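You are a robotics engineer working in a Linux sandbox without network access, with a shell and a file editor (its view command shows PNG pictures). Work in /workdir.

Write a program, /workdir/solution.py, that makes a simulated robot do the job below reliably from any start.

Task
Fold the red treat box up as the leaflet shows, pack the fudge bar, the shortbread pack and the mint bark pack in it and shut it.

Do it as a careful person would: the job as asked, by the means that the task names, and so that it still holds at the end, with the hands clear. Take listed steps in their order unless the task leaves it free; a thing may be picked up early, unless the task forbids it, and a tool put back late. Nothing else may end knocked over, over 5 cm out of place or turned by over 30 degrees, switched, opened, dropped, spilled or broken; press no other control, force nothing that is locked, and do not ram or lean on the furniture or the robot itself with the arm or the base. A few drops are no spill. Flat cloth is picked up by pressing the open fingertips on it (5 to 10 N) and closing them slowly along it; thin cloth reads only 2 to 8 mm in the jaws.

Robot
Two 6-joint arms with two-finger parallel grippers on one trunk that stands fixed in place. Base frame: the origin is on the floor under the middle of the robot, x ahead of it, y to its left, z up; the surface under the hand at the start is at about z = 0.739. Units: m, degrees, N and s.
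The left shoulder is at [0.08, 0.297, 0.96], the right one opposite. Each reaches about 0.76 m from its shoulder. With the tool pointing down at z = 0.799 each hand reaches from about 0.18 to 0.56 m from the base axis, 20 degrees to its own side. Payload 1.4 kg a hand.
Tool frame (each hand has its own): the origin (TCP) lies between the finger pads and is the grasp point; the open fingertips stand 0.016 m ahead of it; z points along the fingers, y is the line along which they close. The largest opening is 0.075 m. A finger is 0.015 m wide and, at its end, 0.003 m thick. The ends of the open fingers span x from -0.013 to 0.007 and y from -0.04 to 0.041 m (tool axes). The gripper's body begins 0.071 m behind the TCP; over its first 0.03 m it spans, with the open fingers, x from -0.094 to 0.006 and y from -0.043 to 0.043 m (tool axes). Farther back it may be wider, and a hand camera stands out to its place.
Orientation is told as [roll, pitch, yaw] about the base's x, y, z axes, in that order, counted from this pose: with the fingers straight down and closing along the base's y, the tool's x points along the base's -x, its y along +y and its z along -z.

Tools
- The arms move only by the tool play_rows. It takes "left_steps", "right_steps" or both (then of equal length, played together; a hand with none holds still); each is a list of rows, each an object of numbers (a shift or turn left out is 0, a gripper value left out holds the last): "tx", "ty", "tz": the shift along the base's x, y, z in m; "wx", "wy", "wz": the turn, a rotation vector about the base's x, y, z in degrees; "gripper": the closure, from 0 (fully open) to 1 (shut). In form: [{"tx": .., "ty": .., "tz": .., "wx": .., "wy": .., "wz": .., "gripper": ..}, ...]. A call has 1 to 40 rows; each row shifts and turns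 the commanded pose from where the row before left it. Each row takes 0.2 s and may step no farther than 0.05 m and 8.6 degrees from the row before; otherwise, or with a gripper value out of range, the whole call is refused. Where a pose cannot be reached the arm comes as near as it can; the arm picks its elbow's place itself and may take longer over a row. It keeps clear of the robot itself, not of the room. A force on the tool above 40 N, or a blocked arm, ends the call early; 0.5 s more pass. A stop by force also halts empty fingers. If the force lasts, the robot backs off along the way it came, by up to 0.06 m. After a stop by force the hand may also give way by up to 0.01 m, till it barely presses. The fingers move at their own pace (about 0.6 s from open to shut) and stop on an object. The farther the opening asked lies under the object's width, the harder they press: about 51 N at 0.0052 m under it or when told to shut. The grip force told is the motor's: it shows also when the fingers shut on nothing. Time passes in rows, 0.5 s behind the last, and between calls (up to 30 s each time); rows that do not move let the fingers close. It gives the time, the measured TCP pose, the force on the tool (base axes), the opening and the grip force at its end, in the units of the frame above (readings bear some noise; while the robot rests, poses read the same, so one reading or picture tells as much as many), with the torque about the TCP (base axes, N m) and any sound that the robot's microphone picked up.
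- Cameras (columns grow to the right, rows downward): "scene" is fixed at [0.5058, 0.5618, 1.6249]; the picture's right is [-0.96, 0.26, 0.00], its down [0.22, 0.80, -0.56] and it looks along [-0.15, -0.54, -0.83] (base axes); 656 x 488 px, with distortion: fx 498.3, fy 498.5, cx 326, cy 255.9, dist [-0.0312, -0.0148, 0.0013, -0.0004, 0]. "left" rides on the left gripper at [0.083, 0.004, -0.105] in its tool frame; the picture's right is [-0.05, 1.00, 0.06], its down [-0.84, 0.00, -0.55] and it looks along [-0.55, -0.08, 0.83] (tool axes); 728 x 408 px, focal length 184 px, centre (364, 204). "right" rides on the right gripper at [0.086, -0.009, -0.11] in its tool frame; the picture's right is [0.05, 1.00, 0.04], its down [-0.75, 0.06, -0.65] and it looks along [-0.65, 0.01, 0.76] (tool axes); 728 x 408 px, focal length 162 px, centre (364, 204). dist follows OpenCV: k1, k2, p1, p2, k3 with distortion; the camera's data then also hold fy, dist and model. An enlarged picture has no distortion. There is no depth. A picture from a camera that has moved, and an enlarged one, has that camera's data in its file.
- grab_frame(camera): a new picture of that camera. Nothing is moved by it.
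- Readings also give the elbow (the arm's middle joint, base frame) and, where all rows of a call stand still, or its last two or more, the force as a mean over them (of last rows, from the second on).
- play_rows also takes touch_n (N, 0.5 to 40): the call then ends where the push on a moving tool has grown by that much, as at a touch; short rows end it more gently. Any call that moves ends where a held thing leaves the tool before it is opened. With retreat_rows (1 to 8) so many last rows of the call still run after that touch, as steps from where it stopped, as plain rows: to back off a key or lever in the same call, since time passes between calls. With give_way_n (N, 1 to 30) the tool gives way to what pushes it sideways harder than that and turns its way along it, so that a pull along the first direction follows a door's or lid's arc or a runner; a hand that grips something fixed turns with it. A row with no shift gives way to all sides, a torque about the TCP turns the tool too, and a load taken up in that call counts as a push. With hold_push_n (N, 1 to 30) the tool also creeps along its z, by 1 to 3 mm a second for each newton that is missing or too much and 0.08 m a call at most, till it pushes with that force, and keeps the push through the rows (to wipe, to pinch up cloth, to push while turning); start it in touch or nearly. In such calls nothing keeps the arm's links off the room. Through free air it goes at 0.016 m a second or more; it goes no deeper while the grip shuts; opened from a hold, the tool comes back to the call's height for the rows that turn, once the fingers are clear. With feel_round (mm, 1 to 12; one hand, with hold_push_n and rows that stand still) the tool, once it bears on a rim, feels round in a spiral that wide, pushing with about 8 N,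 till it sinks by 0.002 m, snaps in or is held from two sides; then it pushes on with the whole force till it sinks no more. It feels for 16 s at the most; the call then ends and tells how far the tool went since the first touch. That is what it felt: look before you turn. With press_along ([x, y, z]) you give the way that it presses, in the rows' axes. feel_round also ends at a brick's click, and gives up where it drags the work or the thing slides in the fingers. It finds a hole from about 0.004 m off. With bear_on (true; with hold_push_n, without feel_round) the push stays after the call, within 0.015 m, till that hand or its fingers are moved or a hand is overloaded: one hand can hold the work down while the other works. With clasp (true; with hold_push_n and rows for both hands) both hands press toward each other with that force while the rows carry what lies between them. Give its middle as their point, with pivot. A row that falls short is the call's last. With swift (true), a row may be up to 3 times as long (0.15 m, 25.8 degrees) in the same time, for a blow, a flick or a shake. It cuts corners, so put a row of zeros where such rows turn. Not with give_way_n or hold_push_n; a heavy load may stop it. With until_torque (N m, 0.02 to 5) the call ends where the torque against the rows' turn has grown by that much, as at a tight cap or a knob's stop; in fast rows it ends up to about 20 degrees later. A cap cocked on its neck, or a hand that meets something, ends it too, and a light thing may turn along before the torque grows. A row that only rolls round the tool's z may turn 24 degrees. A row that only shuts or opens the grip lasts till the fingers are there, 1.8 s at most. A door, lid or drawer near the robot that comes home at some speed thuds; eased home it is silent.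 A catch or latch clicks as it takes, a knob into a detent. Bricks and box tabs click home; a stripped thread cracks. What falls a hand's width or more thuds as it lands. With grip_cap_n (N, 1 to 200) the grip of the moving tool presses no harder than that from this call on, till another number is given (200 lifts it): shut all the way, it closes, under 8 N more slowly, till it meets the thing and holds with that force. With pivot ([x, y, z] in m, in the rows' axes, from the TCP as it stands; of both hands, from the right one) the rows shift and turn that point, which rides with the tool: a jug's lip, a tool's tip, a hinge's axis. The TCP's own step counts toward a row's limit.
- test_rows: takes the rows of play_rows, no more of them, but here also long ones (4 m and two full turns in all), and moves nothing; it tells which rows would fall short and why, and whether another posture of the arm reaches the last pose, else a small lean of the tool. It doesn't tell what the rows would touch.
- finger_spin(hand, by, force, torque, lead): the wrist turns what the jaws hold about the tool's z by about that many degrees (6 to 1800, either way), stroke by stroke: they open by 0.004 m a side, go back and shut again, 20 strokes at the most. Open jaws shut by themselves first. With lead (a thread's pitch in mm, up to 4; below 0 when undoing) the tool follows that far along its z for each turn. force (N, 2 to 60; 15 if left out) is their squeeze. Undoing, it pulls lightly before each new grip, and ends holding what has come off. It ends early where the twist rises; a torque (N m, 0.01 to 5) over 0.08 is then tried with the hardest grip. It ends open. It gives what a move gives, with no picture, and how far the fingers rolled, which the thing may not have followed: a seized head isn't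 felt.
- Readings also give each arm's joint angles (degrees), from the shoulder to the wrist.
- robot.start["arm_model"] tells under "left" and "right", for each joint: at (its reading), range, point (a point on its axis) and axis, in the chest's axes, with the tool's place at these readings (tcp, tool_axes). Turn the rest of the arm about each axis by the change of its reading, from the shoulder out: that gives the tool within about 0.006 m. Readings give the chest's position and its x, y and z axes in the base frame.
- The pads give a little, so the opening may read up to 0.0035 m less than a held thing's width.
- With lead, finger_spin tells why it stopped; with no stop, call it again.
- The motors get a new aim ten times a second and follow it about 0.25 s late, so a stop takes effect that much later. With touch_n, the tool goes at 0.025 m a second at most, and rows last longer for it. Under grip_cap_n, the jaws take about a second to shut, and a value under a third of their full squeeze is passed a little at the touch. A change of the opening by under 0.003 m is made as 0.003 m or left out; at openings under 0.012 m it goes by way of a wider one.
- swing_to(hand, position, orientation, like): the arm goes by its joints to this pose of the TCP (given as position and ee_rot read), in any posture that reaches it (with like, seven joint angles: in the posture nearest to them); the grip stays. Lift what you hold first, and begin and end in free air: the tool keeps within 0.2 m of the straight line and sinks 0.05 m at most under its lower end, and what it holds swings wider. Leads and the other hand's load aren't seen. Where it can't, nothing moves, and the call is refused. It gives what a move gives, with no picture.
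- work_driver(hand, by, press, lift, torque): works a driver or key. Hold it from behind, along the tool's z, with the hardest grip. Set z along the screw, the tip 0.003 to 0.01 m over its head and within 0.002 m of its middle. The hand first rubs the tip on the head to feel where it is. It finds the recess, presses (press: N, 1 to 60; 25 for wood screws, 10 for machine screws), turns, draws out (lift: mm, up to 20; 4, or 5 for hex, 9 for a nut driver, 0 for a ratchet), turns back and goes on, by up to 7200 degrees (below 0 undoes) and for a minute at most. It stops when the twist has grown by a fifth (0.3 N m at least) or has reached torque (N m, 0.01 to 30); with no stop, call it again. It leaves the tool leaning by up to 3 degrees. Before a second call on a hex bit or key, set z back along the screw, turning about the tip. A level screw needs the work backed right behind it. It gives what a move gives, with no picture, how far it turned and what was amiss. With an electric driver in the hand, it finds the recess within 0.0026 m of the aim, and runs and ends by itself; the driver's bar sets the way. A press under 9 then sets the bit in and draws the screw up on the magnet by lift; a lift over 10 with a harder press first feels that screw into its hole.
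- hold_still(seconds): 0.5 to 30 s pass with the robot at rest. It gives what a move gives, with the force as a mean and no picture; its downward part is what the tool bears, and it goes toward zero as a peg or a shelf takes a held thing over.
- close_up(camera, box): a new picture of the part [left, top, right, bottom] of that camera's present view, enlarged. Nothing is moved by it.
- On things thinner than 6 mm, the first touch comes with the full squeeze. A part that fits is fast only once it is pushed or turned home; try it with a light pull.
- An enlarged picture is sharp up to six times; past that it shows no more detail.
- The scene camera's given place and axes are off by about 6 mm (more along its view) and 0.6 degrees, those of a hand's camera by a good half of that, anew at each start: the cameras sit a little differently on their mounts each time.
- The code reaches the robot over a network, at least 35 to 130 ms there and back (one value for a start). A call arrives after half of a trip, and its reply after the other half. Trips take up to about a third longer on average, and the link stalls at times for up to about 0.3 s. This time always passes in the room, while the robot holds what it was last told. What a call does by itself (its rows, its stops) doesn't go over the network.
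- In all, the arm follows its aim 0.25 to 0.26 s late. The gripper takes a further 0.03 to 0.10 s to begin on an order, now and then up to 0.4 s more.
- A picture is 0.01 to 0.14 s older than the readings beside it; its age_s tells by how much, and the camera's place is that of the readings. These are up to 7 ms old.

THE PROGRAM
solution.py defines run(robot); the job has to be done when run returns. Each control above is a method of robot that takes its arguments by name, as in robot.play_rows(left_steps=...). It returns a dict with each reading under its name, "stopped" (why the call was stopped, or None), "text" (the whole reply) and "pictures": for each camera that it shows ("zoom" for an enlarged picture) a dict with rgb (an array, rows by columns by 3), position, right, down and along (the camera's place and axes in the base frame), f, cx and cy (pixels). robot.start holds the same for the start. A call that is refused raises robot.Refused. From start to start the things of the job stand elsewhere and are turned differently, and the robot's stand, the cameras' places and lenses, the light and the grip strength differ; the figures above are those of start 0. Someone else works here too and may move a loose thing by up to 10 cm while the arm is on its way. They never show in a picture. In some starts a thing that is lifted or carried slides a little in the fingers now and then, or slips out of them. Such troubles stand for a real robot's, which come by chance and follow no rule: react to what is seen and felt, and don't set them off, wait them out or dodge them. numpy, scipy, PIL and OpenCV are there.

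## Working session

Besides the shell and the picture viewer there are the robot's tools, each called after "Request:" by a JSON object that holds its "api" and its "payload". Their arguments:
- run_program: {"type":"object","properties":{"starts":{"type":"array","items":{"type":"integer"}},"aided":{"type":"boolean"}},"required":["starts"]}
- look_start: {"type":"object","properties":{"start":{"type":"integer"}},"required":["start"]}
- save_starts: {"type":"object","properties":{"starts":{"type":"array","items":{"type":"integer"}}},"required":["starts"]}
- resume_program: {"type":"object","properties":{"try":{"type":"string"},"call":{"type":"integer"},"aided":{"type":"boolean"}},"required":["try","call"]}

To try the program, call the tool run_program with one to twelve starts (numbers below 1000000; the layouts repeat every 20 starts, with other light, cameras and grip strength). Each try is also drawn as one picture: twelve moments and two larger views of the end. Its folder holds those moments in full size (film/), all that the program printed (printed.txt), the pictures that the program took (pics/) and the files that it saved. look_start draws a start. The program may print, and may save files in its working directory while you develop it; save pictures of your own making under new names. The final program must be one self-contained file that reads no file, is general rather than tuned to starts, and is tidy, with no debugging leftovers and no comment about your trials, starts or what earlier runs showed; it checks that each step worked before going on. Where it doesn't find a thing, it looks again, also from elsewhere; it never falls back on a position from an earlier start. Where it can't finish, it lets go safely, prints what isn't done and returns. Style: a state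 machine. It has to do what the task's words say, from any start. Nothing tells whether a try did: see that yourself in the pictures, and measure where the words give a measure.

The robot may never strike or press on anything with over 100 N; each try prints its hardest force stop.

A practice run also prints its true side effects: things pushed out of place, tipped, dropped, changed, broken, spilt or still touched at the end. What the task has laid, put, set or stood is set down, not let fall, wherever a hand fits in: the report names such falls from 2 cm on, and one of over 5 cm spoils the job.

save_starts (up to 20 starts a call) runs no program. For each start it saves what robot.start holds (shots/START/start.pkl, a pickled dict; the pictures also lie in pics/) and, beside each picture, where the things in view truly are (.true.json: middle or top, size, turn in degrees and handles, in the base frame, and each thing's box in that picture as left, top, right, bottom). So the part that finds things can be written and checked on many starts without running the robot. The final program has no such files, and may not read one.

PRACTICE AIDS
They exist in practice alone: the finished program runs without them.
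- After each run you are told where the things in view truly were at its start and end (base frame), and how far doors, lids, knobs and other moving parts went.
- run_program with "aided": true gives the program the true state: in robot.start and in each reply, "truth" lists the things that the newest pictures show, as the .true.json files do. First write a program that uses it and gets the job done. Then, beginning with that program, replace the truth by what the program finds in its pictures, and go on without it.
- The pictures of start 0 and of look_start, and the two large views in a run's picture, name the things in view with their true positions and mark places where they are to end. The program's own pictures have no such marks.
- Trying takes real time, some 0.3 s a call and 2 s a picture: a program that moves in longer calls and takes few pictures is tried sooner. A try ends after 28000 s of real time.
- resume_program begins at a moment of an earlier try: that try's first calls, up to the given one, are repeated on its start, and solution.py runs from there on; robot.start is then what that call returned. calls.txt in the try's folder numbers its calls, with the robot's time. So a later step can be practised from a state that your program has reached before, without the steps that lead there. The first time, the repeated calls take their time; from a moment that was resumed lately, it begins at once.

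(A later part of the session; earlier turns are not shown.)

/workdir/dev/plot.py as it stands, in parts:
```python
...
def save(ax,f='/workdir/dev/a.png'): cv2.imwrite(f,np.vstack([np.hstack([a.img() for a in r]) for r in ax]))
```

Request:
{"api": "run_program", "payload": {"starts": [72,73,74,75,76,77,78,79,83,88], "aided": false}}

```text
start 72: the program ran to its end; ended at 1238 s after 718 calls; force stops 0; side effects: none; picture: runs/101_start72/film.png
truly, at the start (base frame, m): red treat box middle [0.407, -0.048, 0.744], turned 14.0 degrees; fudge bar middle [0.301, 0.35, 0.753], turned 14.0 degrees; red treat box inside top [0.407, -0.046, 0.746], turned 14.0 degrees; shortbread pack middle [0.28, -0.368, 0.752], turned -160.0 degrees; mint bark pack middle [0.422, 0.462, 0.752], turned -40.0 degrees; green cup middle [0.24, -0.595, 0.825], turned -90.0 degrees; red treat box left lid wing middle [0.254, 0.152, 0.744], turned to 0.0 degrees (shut 90.0, open 0.0); red treat box lid middle [0.353, 0.173, 0.744], turned to 0.0 degrees (shut 90.0, open 0.0); red treat box lid flap middle [0.328, 0.277, 0.744], turned to 0.0 degrees (shut 90.0, open 0.0); red treat box left back ear middle [0.272, 0.038, 0.744], turned to 0.0 degrees (shut 90.0, open 0.0); red treat box back wall middle [0.38, 0.065, 0.744], turned to -0.0 degrees (shut 90.0, open 0.0); red treat box right lid wing middle [0.451, 0.2, 0.744], turned to 0.0 degrees (shut 90.0, open 0.0); red treat box right back ear middle [0.487, 0.091, 0.744], turned to 0.0 degrees (shut 90.0, open 0.0); red treat box left front ear middle [0.327, -0.188, 0.744], turned to -0.0 degrees (shut 90.0, open 0.0); red treat box inner wall middle [0.448, -0.214, 0.744], turned to 0.0 degrees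 (shut 90.0, open 0.0); red treat box left side middle [0.299, -0.074, 0.744], turned to 0.0 degrees (shut 90.0, open 0.0)
truly, at the end (base frame, m): red treat box middle [0.361, -0.054, 0.744], turned -2.0 degrees; green cup middle [0.24, -0.595, 0.825], turned -90.0 degrees; red treat box wall top middle [0.358, -0.143, 0.793], turned to 88.8 degrees (shut 90.0, open 0.0); red treat box front wall middle [0.358, -0.146, 0.769], turned to 89.4 degrees (shut 90.0, open 0.0); red treat box left front ear middle [0.301, -0.141, 0.769], turned to 89.6 degrees (shut 90.0, open 0.0); red treat box inner wall middle [0.359, -0.139, 0.769], turned to 90.3 degrees (shut 90.0, open 0.0); red treat box lid flap middle [0.359, -0.135, 0.767], turned to 85.1 degrees (shut 90.0, open 0.0)
truly, parts that move: red treat box left lid wing turns from 90 (shut) to 0 (open) degrees: 0 at the start, 0 to 165.3 on the way, 88.8 at the end; red treat box lid turns from 90 (shut) to 0 (open) degrees: 0 at the start, -1.3 to 94.6 on the way, 94.6 at the end; red treat box lid flap turns from 90 (shut) to 0 (open) degrees: 0 at the start, 0 to 108.2 on the way, 85.1 at the end; red treat box left back ear turns from 90 (shut) to 0 (open) degrees: 0 at the start, -42.8 to 171.2 on the way, 89.5 at the end; red treat box back wall turns from 90 (shut) to 0 (open) degrees: -0 at the start, -0.1 to 90.5 on the way, 87.6 at the end; red treat box right lid wing turns from 90 (shut) to 0 (open) degrees: 0 at the start, 0 to 167 on the way, 92.7 at the end; red treat box right back ear turns from 90 (shut) to 0 (open) degrees: 0 at the start, -29.6 to 172 on the way, 89.5 at the end; red treat box left front ear turns from 90 (shut) to 0 (open) degrees: -0 at the start, -42.3 to 165.5 on the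 way, 89.6 at the end
The box is folded, packed and shut.

start 73: the program ran to its end; ended at 1251 s after 731 calls; force stops 0; side effects: none; picture: runs/101_start73/film.png
truly, at the start (base frame, m): red treat box middle [0.387, -0.123, 0.749], turned -5.0 degrees; fudge bar middle [0.578, 0.21, 0.757], turned 48.0 degrees; red treat box inside top [0.387, -0.121, 0.75], turned -5.0 degrees; shortbread pack middle [0.716, 0.062, 0.757], turned 31.0 degrees; mint bark pack middle [0.326, -0.503, 0.757], turned 126.0 degrees; red treat box front wall middle [0.378, -0.238, 0.749], turned to -0.0 degrees (shut 90.0, open 0.0); red treat box wall top middle [0.375, -0.266, 0.749], turned to -0.0 degrees (shut 90.0, open 0.0); red treat box left front ear middle [0.267, -0.23, 0.749], turned to -0.0 degrees (shut 90.0, open 0.0); red treat box left side middle [0.277, -0.113, 0.749], turned to 0.0 degrees (shut 90.0, open 0.0); red treat box inner wall middle [0.373, -0.294, 0.749], turned to 0.0 degrees (shut 90.0, open 0.0); red treat box right front ear middle [0.488, -0.249, 0.749], turned to -0.0 degrees (shut 90.0, open 0.0); red treat box right side middle [0.498, -0.132, 0.749], turned to 0.0 degrees (shut 90.0, open 0.0); red treat box back wall middle [0.397, -0.007, 0.749], turned to -0.0 degrees (shut 90.0, open 0.0); red treat box left back ear middle [0.286, 0.002, 0.749], turned to 0.0 degrees (shut 90.0, open 0.0); red treat box right back ear middle [0.508, -0.017, 0.749], turned to 0.0 degrees (shut 90.0, open 0.0); red treat box lid flap middle [0.415, 0.21, 0.749], turned to 0.0 degrees (shut 90.0, open 0.0)
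truly, at the end (base frame, m): red treat box middle [0.388, -0.078, 0.749], turned 3.0 degrees; green cup middle [0.476, -0.673, 0.83], turned -49.0 degrees
truly, parts that move: red treat box front wall turns from 90 (shut) to 0 (open) degrees: -0 at the start, -0 to 90.5 on the way, 89.4 at the end; red treat box wall top turns from 90 (shut) to 0 (open) degrees: -0 at the start, -0 to 96.5 on the way, 89 at the end; red treat box left front ear turns from 90 (shut) to 0 (open) degrees: -0 at the start, -36.6 to 166.9 on the way, 89.6 at the end; red treat box left side turns from 90 (shut) to 0 (open) degrees: 0 at the start, 0 to 151 on the way, 89.6 at the end; red treat box inner wall turns from 90 (shut) to 0 (open) degrees: 0 at the start, 0 to 103.5 on the way, 90.2 at the end; red treat box right front ear turns from 90 (shut) to 0 (open) degrees: -0 at the start, -35.6 to 162.3 on the way, 89.6 at the end; red treat box right side turns from 90 (shut) to 0 (open) degrees: 0 at the start, 0 to 150.7 on the way, 89.6 at the end; red treat box back wall turns from 90 (shut) to 0 (open) degrees: -0 at the start, -0.1 to 90.5 on the way, 87.6 at the end
The box is folded, packed and shut.

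start 74: the program ran to its end; ended at 1277 s after 718 calls; force stops 0; side effects: none; picture: runs/101_start74/film.png
truly, at the start (base frame, m): red treat box middle [0.467, 0.115, 0.739], turned 121.0 degrees; fudge bar middle [0.425, 0.552, 0.748], turned -126.0 degrees; red treat box inside top [0.465, 0.114, 0.741], turned 121.0 degrees; shortbread pack middle [0.577, 0.51, 0.748], turned 117.0 degrees; mint bark pack middle [0.344, -0.282, 0.748], turned 62.0 degrees; red treat box lid middle [0.272, -0.003, 0.739], turned to -0.0 degrees (shut 90.0, open 0.0); red treat box right lid wing middle [0.217, 0.082, 0.739], turned to 0.0 degrees (shut 90.0, open 0.0); red treat box lid flap middle [0.181, -0.058, 0.739], turned to -0.0 degrees (shut 90.0, open 0.0); red treat box left lid wing middle [0.322, -0.091, 0.739], turned to 0.0 degrees (shut 90.0, open 0.0); red treat box back wall middle [0.367, 0.055, 0.739], turned to -0.0 degrees (shut 90.0, open 0.0); red treat box right side middle [0.409, 0.21, 0.739], turned to 0.0 degrees (shut 90.0, open 0.0); red treat box right back ear middle [0.31, 0.15, 0.739], turned to 0.0 degrees (shut 90.0, open 0.0); red treat box left back ear middle [0.425, -0.04, 0.739], turned to 0.0 degrees (shut 90.0, open 0.0); red treat box right front ear middle [0.509, 0.271, 0.739], turned to -0.0 degrees (shut 90.0, open 0.0); red treat box left side middle [0.524, 0.02, 0.739], turned to -0.0 degrees (shut 90.0, open 0.0); red treat box front wall middle [0.566, 0.176, 0.739], turned to -0.0 degrees (shut 90.0, open 0.0)
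truly, at the end (base frame, m): red treat box middle [0.403, 0.075, 0.739], turned -175.0 degrees; flour canister middle [0.308, -0.502, 0.798], turned 68.0 degrees; red treat box wall top middle [0.395, 0.163, 0.788], turned to 89.0 degrees (shut 90.0, open 0.0); red treat box right front ear middle [0.338, 0.158, 0.764], turned to 89.6 degrees (shut 90.0, open 0.0); red treat box front wall middle [0.394, 0.166, 0.764], turned to 89.4 degrees (shut 90.0, open 0.0); red treat box lid flap middle [0.395, 0.155, 0.762], turned to 85.1 degrees (shut 90.0, open 0.0)
truly, parts that move: red treat box lid turns from 90 (shut) to 0 (open) degrees: -0 at the start, -1.6 to 94.6 on the way, 94.6 at the end; red treat box right lid wing turns from 90 (shut) to 0 (open) degrees: 0 at the start, 0 to 168.2 on the way, 89.8 at the end; red treat box lid flap turns from 90 (shut) to 0 (open) degrees: -0 at the start, -0 to 111 on the way, 85.1 at the end; red treat box left lid wing turns from 90 (shut) to 0 (open) degrees: 0 at the start, 0 to 165.5 on the way, 89.7 at the end; red treat box back wall turns from 90 (shut) to 0 (open) degrees: -0 at the start, -0.3 to 90.5 on the way, 87.6 at the end; red treat box right side turns from 90 (shut) to 0 (open) degrees: 0 at the start, 0 to 149.7 on the way, 89.6 at the end; red treat box right back ear turns from 90 (shut) to 0 (open) degrees: 0 at the start, -32.4 to 172 on the way, 89.9 at the end; red treat box left back ear turns from 90 (shut) to 0 (open) degrees: 0 at the start, -31.3 to 172 on the way, 89.5 at the end
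The box is folded, packed and shut.

start 75: the program ran to its end; ended at 1316 s after 765 calls; force stops 0; side effects: none; picture: runs/101_start75/film.png
truly, at the start (base frame, m): red treat box middle [0.356, -0.129, 0.739], turned 15.0 degrees; fudge bar middle [0.393, 0.325, 0.749], turned -75.0 degrees; red treat box inside top [0.356, -0.127, 0.741], turned 15.0 degrees; shortbread pack middle [0.212, -0.542, 0.749], turned 167.0 degrees; mint bark pack middle [0.544, 0.26, 0.749], turned -123.0 degrees; red treat box lid middle [0.297, 0.091, 0.739], turned to 0.0 degrees (shut 90.0, open 0.0); red treat box right lid wing middle [0.394, 0.12, 0.739], turned to 0.0 degrees (shut 90.0, open 0.0); red treat box lid flap middle [0.27, 0.194, 0.739], turned to 0.0 degrees (shut 90.0, open 0.0); red treat box left side middle [0.249, -0.158, 0.739], turned to 0.0 degrees (shut 90.0, open 0.0); red treat box back wall middle [0.326, -0.016, 0.739], turned to -0.0 degrees (shut 90.0, open 0.0); red treat box left lid wing middle [0.199, 0.068, 0.739], turned to 0.0 degrees (shut 90.0, open 0.0); red treat box right back ear middle [0.433, 0.012, 0.739], turned to 0.0 degrees (shut 90.0, open 0.0); red treat box left front ear middle [0.28, -0.271, 0.739], turned to -0.0 degrees (shut 90.0, open 0.0); red treat box front wall middle [0.386, -0.241, 0.739], turned to -0.0 degrees (shut 90.0, open 0.0); red treat box left back ear middle [0.219, -0.046, 0.739], turned to 0.0 degrees (shut 90.0, open 0.0); red treat box wall top middle [0.394, -0.268, 0.739], turned to -0.0 degrees (shut 90.0, open 0.0)
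truly, at the end (base frame, m): red treat box middle [0.388, -0.021, 0.739], turned 3.0 degrees
truly, parts that move: red treat box lid turns from 90 (shut) to 0 (open) degrees: 0 at the start, -1.2 to 94.6 on the way, 94.6 at the end; red treat box right lid wing turns from 90 (shut) to 0 (open) degrees: 0 at the start, 0 to 166 on the way, 90.1 at the end; red treat box lid flap turns from 90 (shut) to 0 (open) degrees: 0 at the start, 0 to 107.4 on the way, 85.1 at the end; red treat box left side turns from 90 (shut) to 0 (open) degrees: 0 at the start, 0 to 150.4 on the way, 89.6 at the end; red treat box back wall turns from 90 (shut) to 0 (open) degrees: -0 at the start, -0.5 to 90.5 on the way, 87.6 at the end; red treat box left lid wing turns from 90 (shut) to 0 (open) degrees: 0 at the start, 0 to 165.2 on the way, 90.7 at the end; red treat box right back ear turns from 90 (shut) to 0 (open) degrees: 0 at the start, -76.4 to 172 on the way, 89.5 at the end; red treat box left front ear turns from 90 (shut) to 0 (open) degrees: -0 at the start, -35 to 167.1 on the way, 89.6 at the end
Setback: a hand fell short of its path.
The box is folded, packed and shut.

start 76: the program ran to its end; ended at 1322 s after 762 calls; force stops 0; side effects: none; picture: runs/101_start76/film.png
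truly, at the start (base frame, m): red treat box middle [0.444, 0.016, 0.741], turned 178.0 degrees; fudge bar middle [0.472, -0.37, 0.748], turned -177.0 degrees; red treat box inside top [0.444, 0.015, 0.742], turned 178.0 degrees; shortbread pack middle [0.457, 0.306, 0.749], turned 84.0 degrees; mint bark pack middle [0.377, 0.348, 0.749], turned -115.0 degrees; red treat box right back ear middle [0.33, -0.096, 0.741], turned to 0.0 degrees (shut 90.0, open 0.0); red treat box right lid wing middle [0.337, -0.211, 0.741], turned to 0.0 degrees (shut 90.0, open 0.0); red treat box back wall middle [0.441, -0.1, 0.741], turned to -0.0 degrees (shut 90.0, open 0.0); red treat box right side middle [0.333, 0.019, 0.741], turned to 0.0 degrees (shut 90.0, open 0.0); red treat box right front ear middle [0.336, 0.137, 0.741], turned to -0.0 degrees (shut 90.0, open 0.0); red treat box lid middle [0.438, -0.211, 0.741], turned to 0.0 degrees (shut 90.0, open 0.0); red treat box front wall middle [0.447, 0.133, 0.741], turned to -0.0 degrees (shut 90.0, open 0.0); red treat box wall top middle [0.448, 0.16, 0.741], turned to -0.0 degrees (shut 90.0, open 0.0); red treat box inner wall middle [0.449, 0.188, 0.741], turned to 0.0 degrees (shut 90.0, open 0.0); red treat box left back ear middle [0.552, -0.102, 0.741], turned to 0.0 degrees (shut 90.0, open 0.0); red treat box lid flap middle [0.435, -0.317, 0.741], turned to 0.0 degrees (shut 90.0, open 0.0)
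truly, at the end (base frame, m): red treat box middle [0.378, 0.025, 0.741], turned 178.0 degrees; shortbread pack middle [0.371, 0.015, 0.752], turned 177.0 degrees; mint bark pack middle [0.378, 0.065, 0.752], turned 177.0 degrees
truly, parts that move: red treat box right back ear turns from 90 (shut) to 0 (open) degrees: 0 at the start, -47.3 to 172 on the way, 89.5 at the end; red treat box right lid wing turns from 90 (shut) to 0 (open) degrees: 0 at the start, 0 to 161.6 on the way, 90.1 at the end; red treat box back wall turns from 90 (shut) to 0 (open) degrees: -0 at the start, -0.1 to 90.5 on the way, 87.6 at the end; red treat box right side turns from 90 (shut) to 0 (open) degrees: 0 at the start, 0 to 153.7 on the way, 89.6 at the end; red treat box right front ear turns from 90 (shut) to 0 (open) degrees: -0 at the start, -46.9 to 170.9 on the way, 89.6 at the end; red treat box lid turns from 90 (shut) to 0 (open) degrees: 0 at the start, -1.4 to 94.6 on the way, 94.6 at the end; red treat box front wall turns from 90 (shut) to 0 (open) degrees: -0 at the start, -0.1 to 90.6 on the way, 89.4 at the end; red treat box wall top turns from 90 (shut) to 0 (open) degrees: -0 at the start, -0 to 90.9 on the way, 88.9 at the end
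The box is folded, packed and shut.

start 77: the program ran to its end; ended at 1268 s after 718 calls; force stops 0; side effects: none; picture: runs/101_start77/film.png
truly, at the start (base frame, m): red treat box middle [0.437, -0.047, 0.733], turned 129.0 degrees; fudge bar middle [0.416, 0.295, 0.742], turned 118.0 degrees; red treat box inside top [0.436, -0.048, 0.735], turned 129.0 degrees; shortbread pack middle [0.501, 0.282, 0.741], turned 117.0 degrees; mint bark pack middle [0.384, -0.506, 0.741], turned 122.0 degrees; red treat box right side middle [0.368, 0.04, 0.733], turned to 0.0 degrees (shut 90.0, open 0.0); red treat box right front ear middle [0.46, 0.113, 0.733], turned to -0.0 degrees (shut 90.0, open 0.0); red treat box right back ear middle [0.278, -0.033, 0.733], turned to 0.0 degrees (shut 90.0, open 0.0); red treat box back wall middle [0.346, -0.12, 0.733], turned to -0.0 degrees (shut 90.0, open 0.0); red treat box lid middle [0.26, -0.189, 0.733], turned to -0.0 degrees (shut 90.0, open 0.0); red treat box right lid wing middle [0.194, -0.112, 0.733], turned to 0.0 degrees (shut 90.0, open 0.0); red treat box left lid wing middle [0.32, -0.27, 0.733], turned to 0.0 degrees (shut 90.0, open 0.0); red treat box front wall middle [0.528, 0.025, 0.733], turned to -0.0 degrees (shut 90.0, open 0.0); red treat box left back ear middle [0.416, -0.206, 0.733], turned to 0.0 degrees (shut 90.0, open 0.0); red treat box wall top middle [0.55, 0.043, 0.733], turned to -0.0 degrees (shut 90.0, open 0.0); red treat box lid flap middle [0.177, -0.256, 0.733], turned to 0.0 degrees (shut 90.0, open 0.0)
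truly, at the end (base frame, m): red treat box middle [0.393, 0.012, 0.733], turned 173.0 degrees; cleaner bottle middle [0.437, -0.672, 0.857], turned 79.0 degrees
truly, parts that move: red treat box right side turns from 90 (shut) to 0 (open) degrees: 0 at the start, 0 to 152.5 on the way, 89.6 at the end; red treat box right front ear turns from 90 (shut) to 0 (open) degrees: -0 at the start, -42.7 to 172 on the way, 89.6 at the end; red treat box right back ear turns from 90 (shut) to 0 (open) degrees: 0 at the start, -43.1 to 172 on the way, 89.5 at the end; red treat box back wall turns from 90 (shut) to 0 (open) degrees: -0 at the start, -0.3 to 90.5 on the way, 87.6 at the end; red treat box lid turns from 90 (shut) to 0 (open) degrees: -0 at the start, -1.3 to 94.6 on the way, 94.6 at the end; red treat box right lid wing turns from 90 (shut) to 0 (open) degrees: 0 at the start, 0 to 163.1 on the way, 89.9 at the end; red treat box left lid wing turns from 90 (shut) to 0 (open) degrees: 0 at the start, 0 to 161.9 on the way, 88.8 at the end; red treat box front wall turns from 90 (shut) to 0 (open) degrees: -0 at the start, -0.1 to 90.6 on the way, 89.4 at the end
The box is folded, packed and shut.

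start 78: the program ran to its end; ended at 1299 s after 756 calls; force stops 0; side effects: none; picture: runs/101_start78/film.png
truly, at the start (base frame, m): red treat box middle [0.415, 0.021, 0.738], turned -177.0 degrees; fudge bar middle [0.545, 0.34, 0.748], turned -110.0 degrees; red treat box inside top [0.415, 0.019, 0.74], turned -177.0 degrees; shortbread pack middle [0.361, -0.53, 0.747], turned -149.0 degrees; mint bark pack middle [0.357, 0.264, 0.747], turned -6.0 degrees; red treat box right back ear middle [0.309, -0.1, 0.738], turned to 0.0 degrees (shut 90.0, open 0.0); red treat box right front ear middle [0.299, 0.133, 0.738], turned to -0.0 degrees (shut 90.0, open 0.0); red treat box right lid wing middle [0.324, -0.214, 0.738], turned to 0.0 degrees (shut 90.0, open 0.0); red treat box back wall middle [0.42, -0.095, 0.738], turned to -0.0 degrees (shut 90.0, open 0.0); red treat box front wall middle [0.409, 0.137, 0.738], turned to -0.0 degrees (shut 90.0, open 0.0); red treat box wall top middle [0.408, 0.165, 0.738], turned to -0.0 degrees (shut 90.0, open 0.0); red treat box inner wall middle [0.407, 0.192, 0.738], turned to 0.0 degrees (shut 90.0, open 0.0); red treat box lid middle [0.425, -0.206, 0.738], turned to 0.0 degrees (shut 90.0, open 0.0); red treat box right side middle [0.304, 0.016, 0.738], turned to 0.0 degrees (shut 90.0, open 0.0); red treat box lid flap middle [0.429, -0.313, 0.738], turned to 0.0 degrees (shut 90.0, open 0.0); red treat box left back ear middle [0.531, -0.09, 0.738], turned to 0.0 degrees (shut 90.0, open 0.0)
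truly, at the end (base frame, m): red treat box middle [0.381, 0.056, 0.738], turned 177.0 degrees
truly, parts that move: red treat box right back ear turns from 90 (shut) to 0 (open) degrees: 0 at the start, -28.9 to 172 on the way, 89.5 at the end; red treat box right front ear turns from 90 (shut) to 0 (open) degrees: -0 at the start, -28.6 to 163.1 on the way, 89.6 at the end; red treat box right lid wing turns from 90 (shut) to 0 (open) degrees: 0 at the start, 0 to 164.1 on the way, 90.2 at the end; red treat box back wall turns from 90 (shut) to 0 (open) degrees: -0 at the start, -0.1 to 90.5 on the way, 87.6 at the end; red treat box front wall turns from 90 (shut) to 0 (open) degrees: -0 at the start, -0.1 to 90.6 on the way, 89.4 at the end; red treat box wall top turns from 90 (shut) to 0 (open) degrees: -0 at the start, -0 to 96.6 on the way, 88.9 at the end; red treat box inner wall turns from 90 (shut) to 0 (open) degrees: 0 at the start, 0 to 107.4 on the way, 90.2 at the end; red treat box lid turns from 90 (shut) to 0 (open) degrees: 0 at the start, -1.2 to 94.6 on the way, 94.6 at the end
The box is folded, packed and shut.

start 79: the program ran to its end; ended at 1510 s after 859 calls; force stops 0; side effects: none; picture: runs/101_start79/film.png
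truly, at the start (base frame, m): red treat box middle [0.467, -0.215, 0.736], turned -15.0 degrees; fudge bar middle [0.341, 0.299, 0.745], turned -21.0 degrees; red treat box inside top [0.467, -0.213, 0.738], turned -15.0 degrees; shortbread pack middle [0.548, 0.251, 0.745], turned -60.0 degrees; mint bark pack middle [0.514, -0.472, 0.745], turned 100.0 degrees; red treat box left front ear middle [0.33, -0.301, 0.736], turned to -0.0 degrees (shut 90.0, open 0.0); red treat box front wall middle [0.437, -0.327, 0.736], turned to -0.0 degrees (shut 90.0, open 0.0); red treat box wall top middle [0.43, -0.354, 0.736], turned to -0.0 degrees (shut 90.0, open 0.0); red treat box left side middle [0.359, -0.187, 0.736], turned to 0.0 degrees (shut 90.0, open 0.0); red treat box inner wall middle [0.423, -0.381, 0.736], turned to 0.0 degrees (shut 90.0, open 0.0); red treat box left lid wing middle [0.427, 0.034, 0.736], turned to 0.0 degrees (shut 90.0, open 0.0); red treat box left back ear middle [0.388, -0.075, 0.736], turned to 0.0 degrees (shut 90.0, open 0.0); red treat box right front ear middle [0.544, -0.357, 0.736], turned to -0.0 degrees (shut 90.0, open 0.0); red treat box right side middle [0.574, -0.243, 0.736], turned to 0.0 degrees (shut 90.0, open 0.0); red treat box lid middle [0.524, 0.005, 0.736], turned to 0.0 degrees (shut 90.0, open 0.0); red treat box back wall middle [0.496, -0.102, 0.736], turned to -0.0 degrees (shut 90.0, open 0.0)
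truly, at the end (base frame, m): red treat box middle [0.387, -0.074, 0.736], turned 0.0 degrees; red treat box inside top [0.387, -0.072, 0.738], turned 0.0 degrees; pan spray can middle [0.338, 0.445, 0.831], turned -124.0 degrees; red treat box wall top middle [0.387, -0.162, 0.785], turned to 88.9 degrees (shut 90.0, open 0.0); red treat box left front ear middle [0.329, -0.162, 0.761], turned to 89.6 degrees (shut 90.0, open 0.0); spray bottle middle [0.6, 0.427, 0.87], turned -90.0 degrees; red treat box front wall middle [0.387, -0.166, 0.761], turned to 89.4 degrees (shut 90.0, open 0.0)
truly, parts that move: red treat box left front ear turns from 90 (shut) to 0 (open) degrees: -0 at the start, -72.5 to 161.3 on the way, 89.6 at the end; red treat box front wall turns from 90 (shut) to 0 (open) degrees: -0 at the start, -0.1 to 90.5 on the way, 89.4 at the end; red treat box wall top turns from 90 (shut) to 0 (open) degrees: -0 at the start, -0.3 to 97.3 on the way, 88.9 at the end; red treat box left side turns from 90 (shut) to 0 (open) degrees: 0 at the start, 0 to 159.2 on the way, 89.6 at the end; red treat box inner wall turns from 90 (shut) to 0 (open) degrees: 0 at the start, -0.1 to 108 on the way, 90.2 at the end; red treat box left lid wing turns from 90 (shut) to 0 (open) degrees: 0 at the start, 0 to 164.4 on the way, 89.7 at the end; red treat box left back ear turns from 90 (shut) to 0 (open) degrees: 0 at the start, -72.5 to 172 on the way, 89.5 at the end; red treat box right front ear turns from 90 (shut) to 0 (open) degrees: -0 at the start, -30.1 to 157.5 on the way, 89.6 at the end
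Setback: the left hand has no free way.
Setback: the left hand has no free way.
Setback: the left hand has no free way.
Setback: the left hand has no free way.
Setback: the left hand has no free way.
The box is folded, packed and shut.

start 83: the program ran to its end; ended at 1304 s after 734 calls; force stops 0; side effects: none; picture: runs/101_start83/film.png
truly, at the start (base frame, m): red treat box middle [0.46, 0.337, 0.745], turned 158.0 degrees; fudge bar middle [0.641, -0.07, 0.754], turned -170.0 degrees; red treat box inside top [0.459, 0.335, 0.746], turned 158.0 degrees; shortbread pack middle [0.577, 0.656, 0.753], turned 27.0 degrees; mint bark pack middle [0.356, 0.597, 0.753], turned 179.0 degrees; red treat box lid flap middle [0.337, 0.026, 0.745], turned to 0.0 degrees (shut 90.0, open 0.0); red treat box right lid wing middle [0.281, 0.16, 0.745], turned to 0.0 degrees (shut 90.0, open 0.0); red treat box lid middle [0.376, 0.125, 0.745], turned to 0.0 degrees (shut 90.0, open 0.0); red treat box left lid wing middle [0.469, 0.085, 0.745], turned to 0.0 degrees (shut 90.0, open 0.0); red treat box right back ear middle [0.314, 0.27, 0.745], turned to 0.0 degrees (shut 90.0, open 0.0); red treat box back wall middle [0.417, 0.229, 0.745], turned to -0.0 degrees (shut 90.0, open 0.0); red treat box left back ear middle [0.52, 0.188, 0.745], turned to 0.0 degrees (shut 90.0, open 0.0); red treat box right front ear middle [0.4, 0.487, 0.745], turned to -0.0 degrees (shut 90.0, open 0.0); red treat box right side middle [0.357, 0.378, 0.745], turned to 0.0 degrees (shut 90.0, open 0.0); red treat box left side middle [0.563, 0.296, 0.745], turned to 0.0 degrees (shut 90.0, open 0.0); red treat box front wall middle [0.503, 0.445, 0.745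], turned to -0.0 degrees (shut 90.0, open 0.0)
truly, at the end (base frame, m): red treat box middle [0.419, 0.077, 0.745], turned -180.0 degrees; red treat box inside top [0.419, 0.076, 0.746], turned -180.0 degrees
truly, parts that move: red treat box lid flap turns from 90 (shut) to 0 (open) degrees: 0 at the start, 0 to 108.4 on the way, 85.1 at the end; red treat box right lid wing turns from 90 (shut) to 0 (open) degrees: 0 at the start, 0 to 162.4 on the way, 89.4 at the end; red treat box lid turns from 90 (shut) to 0 (open) degrees: 0 at the start, -1.4 to 94.6 on the way, 94.6 at the end; red treat box left lid wing turns from 90 (shut) to 0 (open) degrees: 0 at the start, 0 to 166.6 on the way, 91.7 at the end; red treat box right back ear turns from 90 (shut) to 0 (open) degrees: 0 at the start, -39.9 to 172 on the way, 89.4 at the end; red treat box back wall turns from 90 (shut) to 0 (open) degrees: -0 at the start, -0.3 to 90.5 on the way, 87.6 at the end; red treat box left back ear turns from 90 (shut) to 0 (open) degrees: 0 at the start, -30.4 to 172 on the way, 89.5 at the end; red treat box right front ear turns from 90 (shut) to 0 (open) degrees: -0 at the start, -39.5 to 162 on the way, 89.6 at the end
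The box is folded, packed and shut.

start 88: the program ran to its end; ended at 859 s after 537 calls; force stops 0; side effects: treat box on the floor; picture: runs/101_start88/film.png
truly, at the start (base frame, m): red treat box middle [0.336, 0.338, 0.749], turned 1.0 degrees; fudge bar middle [0.088, 0.683, 0.758], turned -60.0 degrees; red treat box inside top [0.336, 0.34, 0.751], turned 1.0 degrees; shortbread pack middle [0.704, -0.086, 0.758], turned 37.0 degrees; mint bark pack middle [0.372, 0.757, 0.758], turned 93.0 degrees; red treat box left lid wing middle [0.233, 0.568, 0.749], turned to 0.0 degrees (shut 90.0, open 0.0); red treat box inner wall middle [0.338, 0.167, 0.749], turned to 0.0 degrees (shut 90.0, open 0.0); red treat box lid flap middle [0.333, 0.672, 0.749], turned to 0.0 degrees (shut 90.0, open 0.0); red treat box lid middle [0.334, 0.566, 0.749], turned to 0.0 degrees (shut 90.0, open 0.0); red treat box wall top middle [0.337, 0.194, 0.749], turned to -0.0 degrees (shut 90.0, open 0.0); red treat box left back ear middle [0.224, 0.453, 0.749], turned to 0.0 degrees (shut 90.0, open 0.0); red treat box left front ear middle [0.226, 0.22, 0.749], turned to -0.0 degrees (shut 90.0, open 0.0); red treat box front wall middle [0.337, 0.222, 0.749], turned to -0.0 degrees (shut 90.0, open 0.0); red treat box back wall middle [0.335, 0.455, 0.749], turned to -0.0 degrees (shut 90.0, open 0.0); red treat box right lid wing middle [0.435, 0.57, 0.749], turned to 0.0 degrees (shut 90.0, open 0.0); red treat box right front ear middle [0.448, 0.222, 0.749], turned to -0.0 degrees (shut 90.0, open 0.0)
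truly, at the end (base frame, m): red treat box middle [0.606, 0.011, 0.009], turned 87.0 degrees; fudge bar middle [0.088, 0.683, 0.758], turned -60.0 degrees; shortbread pack middle [0.704, -0.086, 0.758], turned 37.0 degrees; mint bark pack middle [0.5, 0.739, 0.758], turned 46.0 degrees
truly, parts that move: red treat box left lid wing turns from 90 (shut) to 0 (open) degrees: 0 at the start, 0 to 0.1 on the way, 0.1 at the end; red treat box inner wall turns from 90 (shut) to 0 (open) degrees: 0 at the start, 0 to 0 on the way, 0 at the end; red treat box lid flap turns from 90 (shut) to 0 (open) degrees: 0 at the start, 0 to 0 on the way, 0 at the end; red treat box lid turns from 90 (shut) to 0 (open) degrees: 0 at the start, -2.2 to 0 on the way, -2.2 at the end; red treat box wall top turns from 90 (shut) to 0 (open) degrees: -0 at the start, -0 to 0.1 on the way, 0.1 at the end; red treat box left back ear turns from 90 (shut) to 0 (open) degrees: 0 at the start, -10.4 to 0.1 on the way, -6.7 at the end; red treat box left front ear turns from 90 (shut) to 0 (open) degrees: -0 at the start, -10.5 to -0 on the way, -6.7 at the end; red treat box front wall turns from 90 (shut) to 0 (open) degrees: -0 at the start, -0 to 0.3 on the way, 0.3 at the end
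Setback: the box cannot be made out.
Setback: the box cannot be made out.
Setback: the box cannot be made out.
Setback: the box cannot be made out.
Setback: the box cannot be made out.
Setback: the box cannot be made out.
Setback: the box cannot be made out.
Setback: the box cannot be made out.
Setback: the box cannot be made out.
Setback: the box cannot be made out.
Setback: the box cannot be made out.
Setback: the box cannot be made out.
Setback: the box cannot be made out.
Setback: the box cannot be made out.
Setback: the box cannot be made out.
Setback: the box cannot be made out.
Not done: fold a front ear in; fold a front ear in; ease the inner wall off the table; raise the front wall and roll the inner wall over; fold a back ear in; fold a back ear in; fold a lid wing up; fold a lid wing up; fold the lid flap up; crease the back wall; raise the back wall; pack the fudge bar; pack the shortbread pack; pack the mint bark pack; shut the lid; push the box wholly onto the table.
```

View /workdir/runs/101_start88/film.png

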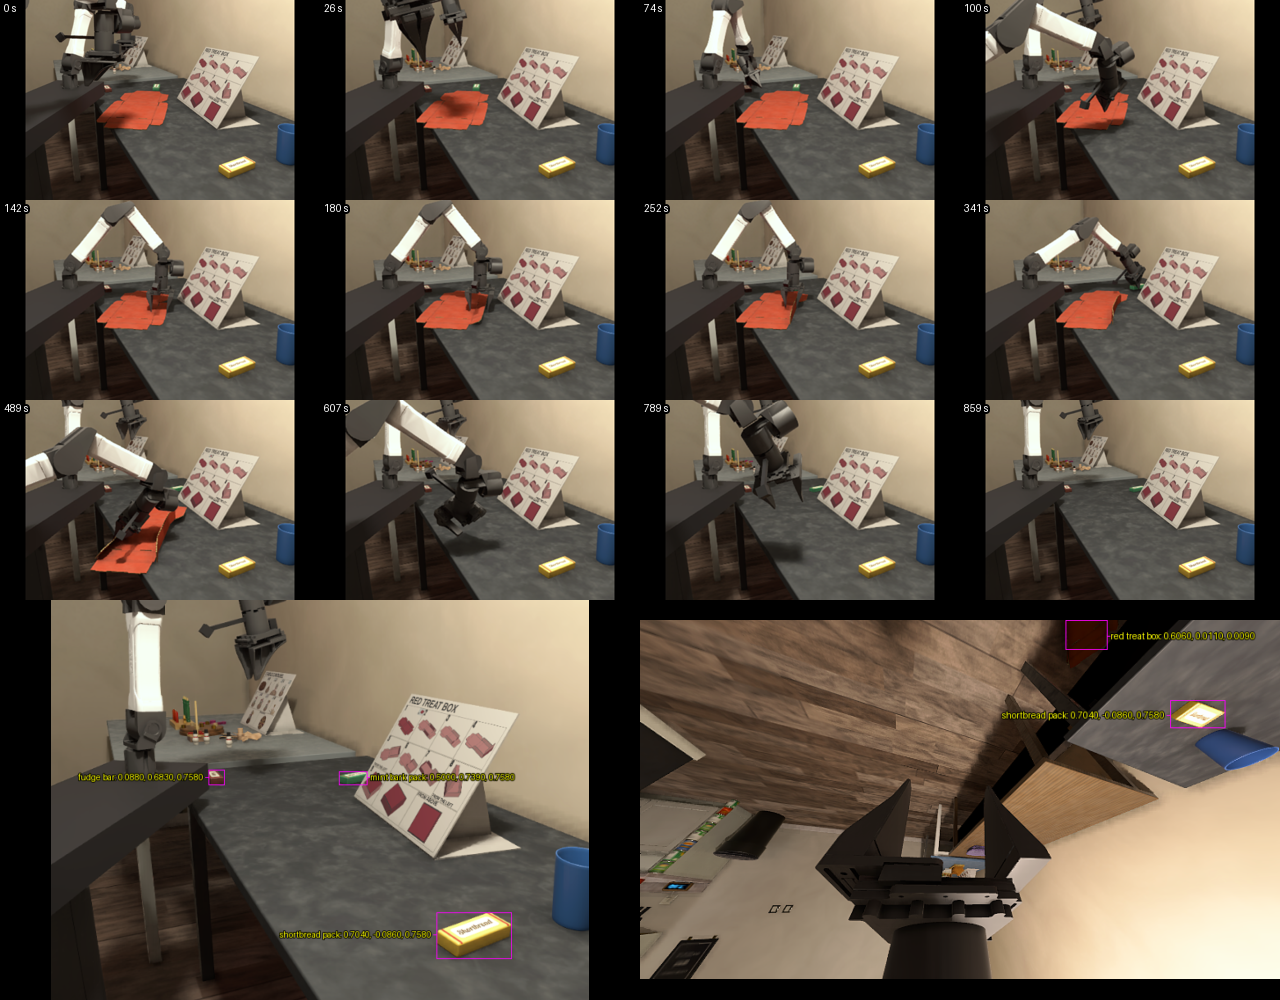

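```bash
cd /workdir
ls -d runs/*start8 runs/*start28 runs/*start48 runs/*start68 2>/dev/null; for d in runs/*start8 runs/*start28 runs/*start48 runs/*start68; do echo "== $d"; tail -2 $d/printed.txt | cut -c1-150; done; ls runs/101_start88/pics | grep png | tr '\n' ' ' | cut -c1-2500
```

```text
runs/004_start8
runs/074_start8
runs/077_start8
runs/078_start8
runs/079_start8
runs/080_start8
runs/091_start48
runs/093_start48
runs/093_start68
== runs/004_start8
== runs/074_start8
                                        ~~~~~^^^^^^^^^^^^^^^^^^^^^^^
KeyError: 'left_ee_rot'
== runs/077_start8
Setback in act: a hand fell short of its path.
Not done: shut the lid
== runs/078_start8
== runs/079_start8
Setback in act: the left hand cannot reach [0.413, 0.23, 0.917].
== runs/080_start8
== runs/*start28
== runs/091_start48
The box is folded, packed and shut.
== runs/093_start48
The box is folded, packed and shut.
== runs/093_start68
The box is folded, packed and shut.
000_left.png 000_right.png 000_scene.png 006_zoom.png 007_left.png 008_right.png 014_zoom.png 015_left.png 016_right.png 022_zoom.png 023_left.png 024_right.png 031_zoom.png 032_left.png 033_right.png 040_zoom.png 041_left.png 045_zoom.png 046_left.png 050_zoom.png 051_left.png 055_zoom.png 056_left.png 060_zoom.png 061_left.png 065_zoom.png 066_left.png 073_zoom.png 074_right.png 078_zoom.png 079_right.png 083_zoom.png 084_right.png 088_zoom.png 089_right.png 092_zoom.png 093_right.png 097_zoom.png 098_right.png 104_zoom.png 105_left.png 116_zoom.png 117_left.png 129_zoom.png 130_left.png 142_zoom.png 143_left.png 156_zoom.png 157_left.png 160_zoom.png 161_left.png 175_zoom.png 176_left.png 191_zoom.png 192_left.png 206_zoom.png 207_left.png 211_zoom.png 212_left.png 227_zoom.png 228_left.png 231_zoom.png 232_left.png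 239_zoom.png 240_left.png 243_zoom.png 244_left.png 254_zoom.png 255_left.png 260_zoom.png 261_right.png 270_zoom.png 271_right.png 277_zoom.png 278_left.png 288_zoom.png 289_left.png 295_zoom.png 296_right.png 311_zoom.png 312_right.png 315_zoom.png 316_right.png 319_zoom.png 320_right.png 324_zoom.png 325_right.png 327_zoom.png 328_right.png 331_zoom.png 332_right.png 335_zoom.png 336_right.png 339_zoom.png 340_right.png 343_zoom.png 344_right.png 347_zoom.png 348_right.png 352_zoom.png 353_right.png 356_zoom.png 357_right.png 360_zoom.png 361_right.png 364_zoom.png 365_right.png 368_zoom.png 369_right.png 373_zoom.png 374_right.png 377_zoom.png 378_right.png 381_zoom.png 382_right.png 385_zoom.png 386_right.png 389_zoom.png 390_right.png 393_zoom.png 394_right.png 398_zoom.png 399_right.png 402_zoom.png 403_right.png 406_zoom.png 407_right.png 410_zoom.png 411_right.png 414_zoom.png 415_right.png 419_zoom.png 420_right.png 423_zoom.png 424_right.png 427_zoom.png 428_right.png 431_zoom.png 432_right.png 435_zoom.png 436_right.png 439_zoom.png 440_right.png 448_zoom.png 449_left.png 450_zoom.png 451_left.png 454_zoom.png 455_left.png 458_zoom.png 459_left.png 462_zoom.png 463_left.png 469_zoom.png 470_right.png 473_zoom.png 474_right.png 477_zoom.png 478_right.png 481_zoom.png 482_right.png 485_zoom.png 486_right.png 489_zoom.png 490_right.png 493_zoom.png 494_right.png 498_zoom.png 499_right.png 502_zoom.png 503_right.png 506_zoom.png 507_right.png 510_zoom.png 511_right.png 514_zoom.png 515_right.png 518_zoom.png 519_right.png 522_zoom.png 523_right.png 526_zoom.png 527_right.png 530_zoom.png 531_right.png 535_zoom.png 536_right.png 539_ztail: cannot open 'runs/*start28/printed.txt' for reading: No such file or directory
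```

```bash
cd /workdir && python3 - <<'EOF'
from PIL import Image, ImageDraw
names=['231_zoom','239_zoom','240_left','254_zoom','255_left','260_zoom','261_right','270_zoom','271_right','277_zoom','288_zoom','289_left','295_zoom','296_right','311_zoom','312_right']
W,H=380,250
im=Image.new('RGB',(4*W,4*H))
for i,n in enumerate(names):
    x,y=(i%4)*W,(i//4)*H
    im.paste(Image.open(f'runs/101_start88/pics/{n}.png').resize((W,H)),(x,y))
    d=ImageDraw.Draw(im); d.rectangle((x,y,x+64,y+14),fill='black'); d.text((x+4,y+2),n,fill='white')
im.save('dev/check88.png')
EOF
sed -n 1,128p src/g_room.py; grep -n -B2 -A12 "def supports" src/*.py; grep -h -E "^RE|^MARK.*Drag|^END" runs/091_start48/out.txt runs/093_start48/out.txt runs/093_start68/out.txt | cut -c1-160
```

```text
# ---- Seeing the table and the packs ----

PACK_HUES = {'fudge bar': (4, 26), 'shortbread pack': (50, 19), 'mint bark pack': (135, 50)}


class Room:
    """The table's outline and the height of what stands on it, on a grid in the base frame."""
    CELL = 0.01
    CORNER = np.array([-0.1, -1.0])
    SHAPE = 115, 210, 42

    def __init__(self, level, heights, edges=(), bare=False):
        self.level, self.heights, self.edges, self.bare = level, heights, np.reshape(edges, (-1, 3)), bare
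        solid = np.arange(self.SHAPE[2]) * self.CELL < np.broadcast_to(heights, self.SHAPE[:2])[..., None]
        solid[-1, :, 0] = True
        self.distance = (ndimage.distance_transform_edt(~solid).astype(np.float32) - 0.5) * self.CELL

    def clearance(self, spheres):
        centres, radii = spheres
        cells = (centres - np.r_[self.CORNER, self.level]).reshape(-1, 3).T / self.CELL
        distance = ndimage.map_coordinates(self.distance, cells, order=1, mode='nearest')
        return (distance.reshape(centres.shape[:-1]) - radii).min(axis=-1)

    def without(self, pack):
        """The room less what a pack and its shadow were taken for."""
        near = block_clearance(self.cells(pack[2, 3])[..., None, :], 0, [Block(pack, PACK_HALF)]) < 0.04
        return Room(self.level, self.heights * ~near, self.edges, self.bare) if np.any(self.heights * near) else self

    def inset(self, points):
        """How far points lie within the table's edges."""
        return (self.edges[:, 2] - points[..., :2] @ self.edges[:, :2].T).min(axis=-1, initial=1.0)

    @classmethod
    def cells(cls, level):
        flat = np.moveaxis(np.indices(cls.SHAPE[:2]), 0, -1) * cls.CELL + cls.CORNER
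        return np.dstack([flat, np.full(cls.SHAPE[:2], level)])


def contrast_map(sights, ground):
    """For points at the table's level, from -0.5 to 0.5: whether the pictures agree that the colour changes there."""
    total, count = np.zeros((2,) + ground.shape[:2], np.float32)
    for sight in sights:
        pixels = sight.project(ground)
        steep = unit(sight.pose[:3, 3] - ground)[..., 2] > 0.3
        shown = ndimage.binary_erosion(sight.shows(pixels) & steep, iterations=2)
        logs = cv2.GaussianBlur(np.log(sample(sight.rgb, pixels) / sight.table + 0.15), (0, 0), 1)
        slope = np.sqrt(np.square(np.gradient(logs, axis=(0, 1))).sum(axis=(0, 3)) / 3)
        total += shown * (np.minimum(slope / 0.06, 1) - 0.5)
        count += shown
    return total / (count + 0.5)


def table_edges(sights, scene, cell=0.005, cells=200):
    """The near, right and left edge: lines of contrast, square to each other, with plain table within them."""
    middle = apply(scene.box, [0, 0.075, -HALF_CARD * MM])
    ground, above = plane_grid(middle, cells, cell), middle + 20 * UP
    blank = cast(panel_frames(scene.box, scene.angles), above, ground - above) > 0
    contrast = contrast_map(sights, ground) * ~ndimage.binary_dilation(blank, iterations=4)

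    def best_line(turned):
        """The row, short of the middle one, that is most like an edge with the table in the rows after it."""
        within = cv2.blur(turned, (5, 7))[8:cells]
        scores = (np.maximum(turned[:cells - 8], 0) * np.maximum(0.05 - within, 0)).sum(axis=1)
        return scores.max(), scores.argmax()

    fits = []
    for angle in np.arange(-45, 45.1, 0.5):
        turned = cv2.warpAffine(contrast, cv2.getRotationMatrix2D((cells, cells), angle, 1), contrast.shape)
        near = best_line(turned.T)
        table = turned[:, near[1]:near[1] + int(0.55 / cell)]
        scores, rows = zip(near, best_line(table), best_line(table[::-1]))
        normals = np.array([(cos(angle + way), sin(angle + way)) for way in (180, -90, 90)])
        fits.append((sum(scores), np.c_[normals, normals @ middle[:2] + (cells + 1 - np.array(rows)) * cell]))
    return max(fits, key=lambda fit: fit[0])[1]


def leaflet_slope(feet, places, blank):
    """A cap on heights: the one wide thing is the leaflet, which leans back from the side that faces the blank."""
    labels, _ = ndimage.label(feet)
    caps = np.ones(feet.shape)
    for label in np.flatnonzero(np.bincount(labels.ravel())[1:] > 400) + 1:
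        wide = (labels == label) & (np.linalg.norm(places - blank, axis=-1) < 0.6)
        if wide.any():
            depths = places[wide] @ np.array([(cos(angle), sin(angle)) for angle in range(-70, 71, 2)]).T
            depths -= depths.min(axis=0)
            caps[wide] = 0.02 + 1.7 * depths[:, (depths < 0.025).sum(axis=0).argmax()]
    return caps


def table_masks(sight):
    """Where a picture has the table's colour, and where it is also free of edges for some way round."""
    off, bright = tint(cv2.GaussianBlur(sight.rgb.astype(np.float32), (0, 0), 1), sight.table)
    grey = (off < 0.13 - 0.1 * np.clip(bright, -1, 0)) & (bright < 0.5)
    slope = np.hypot(*np.gradient(bright))
    smooth = grey & (slope < max(0.05, 3 * np.median(np.r_[slope[grey], 0])))
    return np.dstack([cv2.medianBlur(np.float32(grey), 5),
                      cv2.morphologyEx(cv2.medianBlur(np.float32(smooth), 3), cv2.MORPH_OPEN, np.ones((13, 13)))])


def map_room(sights, scene):
    """What never looks like the table from any side stands on it, and reaches up till the table shows behind it."""
    level = scene.box[2, 3] - HALF_CARD * MM
    ground = Room.cells(level)
    origin = ground.mean(axis=(0, 1)) + 20 * UP
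    ours = cast(panel_frames(scene.box, scene.angles), origin, ground - origin) > 0
    ours |= scene.pack_clearance((ground[..., None, :], 0)) < 0.012
    ours = ndimage.binary_dilation(ours, iterations=2)
    voxels = ground[:, :, None] + np.arange(0, 0.27, 0.02)[:, None] * UP
    shown, plain = np.zeros(voxels.shape[:3]), np.zeros(voxels.shape[:3] + (2,))
    for sight in sights:
        pixels = sight.project(voxels)
        seen = sight.shows(pixels) & (unit(sight.pose[:3, 3] - voxels)[..., 2] > 0.4)
        shown += seen
        plain += seen[..., None] & (sample(table_masks(sight), pixels) > 0.9)
    coloured, marked = np.moveaxis(plain, -1, 0) <= 0.2 * shown
    known = ours | ndimage.binary_opening(coloured[..., 0], np.ones((11, 11)))
    solid = coloured | marked & (ndimage.distance_transform_edt(~known) > 3)[..., None]
    edges = table_edges(sights, scene)
    inset = edges[:, 2] - ground[..., :2] @ edges[:, :2].T
    feet = solid[..., 0] & (shown[..., 0] > 0) & ~ours & (inset.min(axis=-1) > 0.02)
    feet = ndimage.binary_opening(feet, np.ones((3, 3)))
    heights = feet * (np.cumprod(solid, axis=-1).sum(axis=-1) + 1) * 0.02
    heights = np.minimum(heights, leaflet_slope(feet, ground[..., :2], scene.box[:2, 3]))
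    heights[(inset[..., 0] > 0) & (inset.min(axis=-1) < -0.03)] = 0.05
    return Room(level, heights, edges, (ours | ~solid[..., 0]) & (inset.min(axis=-1) > 0))

src/e_plan.py-56-        return block_clearance(*spheres, [Block(T, PACK_HALF) for T in self.packs.values()])
src/e_plan.py-57-
src/e_plan.py:58:    def supports(self, points):
src/e_plan.py-59-        """Whether the table is under points that are given in the box frame, in mm."""
src/e_plan.py-60-        return self.room.inset(apply(self.box, np.asarray(points) * MM)).min() > 0.012
src/e_plan.py-61-
src/e_plan.py-62-
src/e_plan.py-63-def hand_spheres(opening, bare=0.0):
src/e_plan.py-64-    hand = HAND_SPHERES[-HAND_SPHERES[:, 2] >= bare]
src/e_plan.py-65-    return hand[:, :3] * MM + np.outer(hand[:, 4], [0, opening / 2, 0]), hand[:, 3] * MM
src/e_plan.py-66-
src/e_plan.py-67-
src/e_plan.py-68-def arm_spheres(arm, q, opening, bare=0.0, tip=None):
src/e_plan.py-69-    """Centres and radii of spheres that cover hand, wrist and forearm, but for `bare` mm of the fingers."""
src/e_plan.py-70-    local, radii = hand_spheres(opening, bare)
RE SetAside:mbp Drag:_(447 15 12) 59s
MARK 192 Drag:_
RE Drag:_(408 65 -12) 65s
MARK 351 Drag:_
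RE Drag:_(434 15 0) 2s
MARK 605 Drag:_
END 761 t1392 wing-=88 inner=92 be-=90 top=88 fe-=90 front=89 lid=94 back=88 flap=86 side-=90 fe+=90 wing+=91 be+=90 side+=90
RE SetAside:mbp Drag:_(421 65 -6) 60s
MARK 190 Drag:_
RE Drag:_(421 40 -6) 13s
MARK 376 Drag:_
RE SetAside:mbp 0s
END 828 t1541 back=88 side+=90 side-=90 be+=89 be-=90 inner=90 front=89 top=89 lid=95 fe-=90 fe+=90 wing-=90 flap=85 wing+=94grep: runs/091_start48/out.txt: No such file or directory
```

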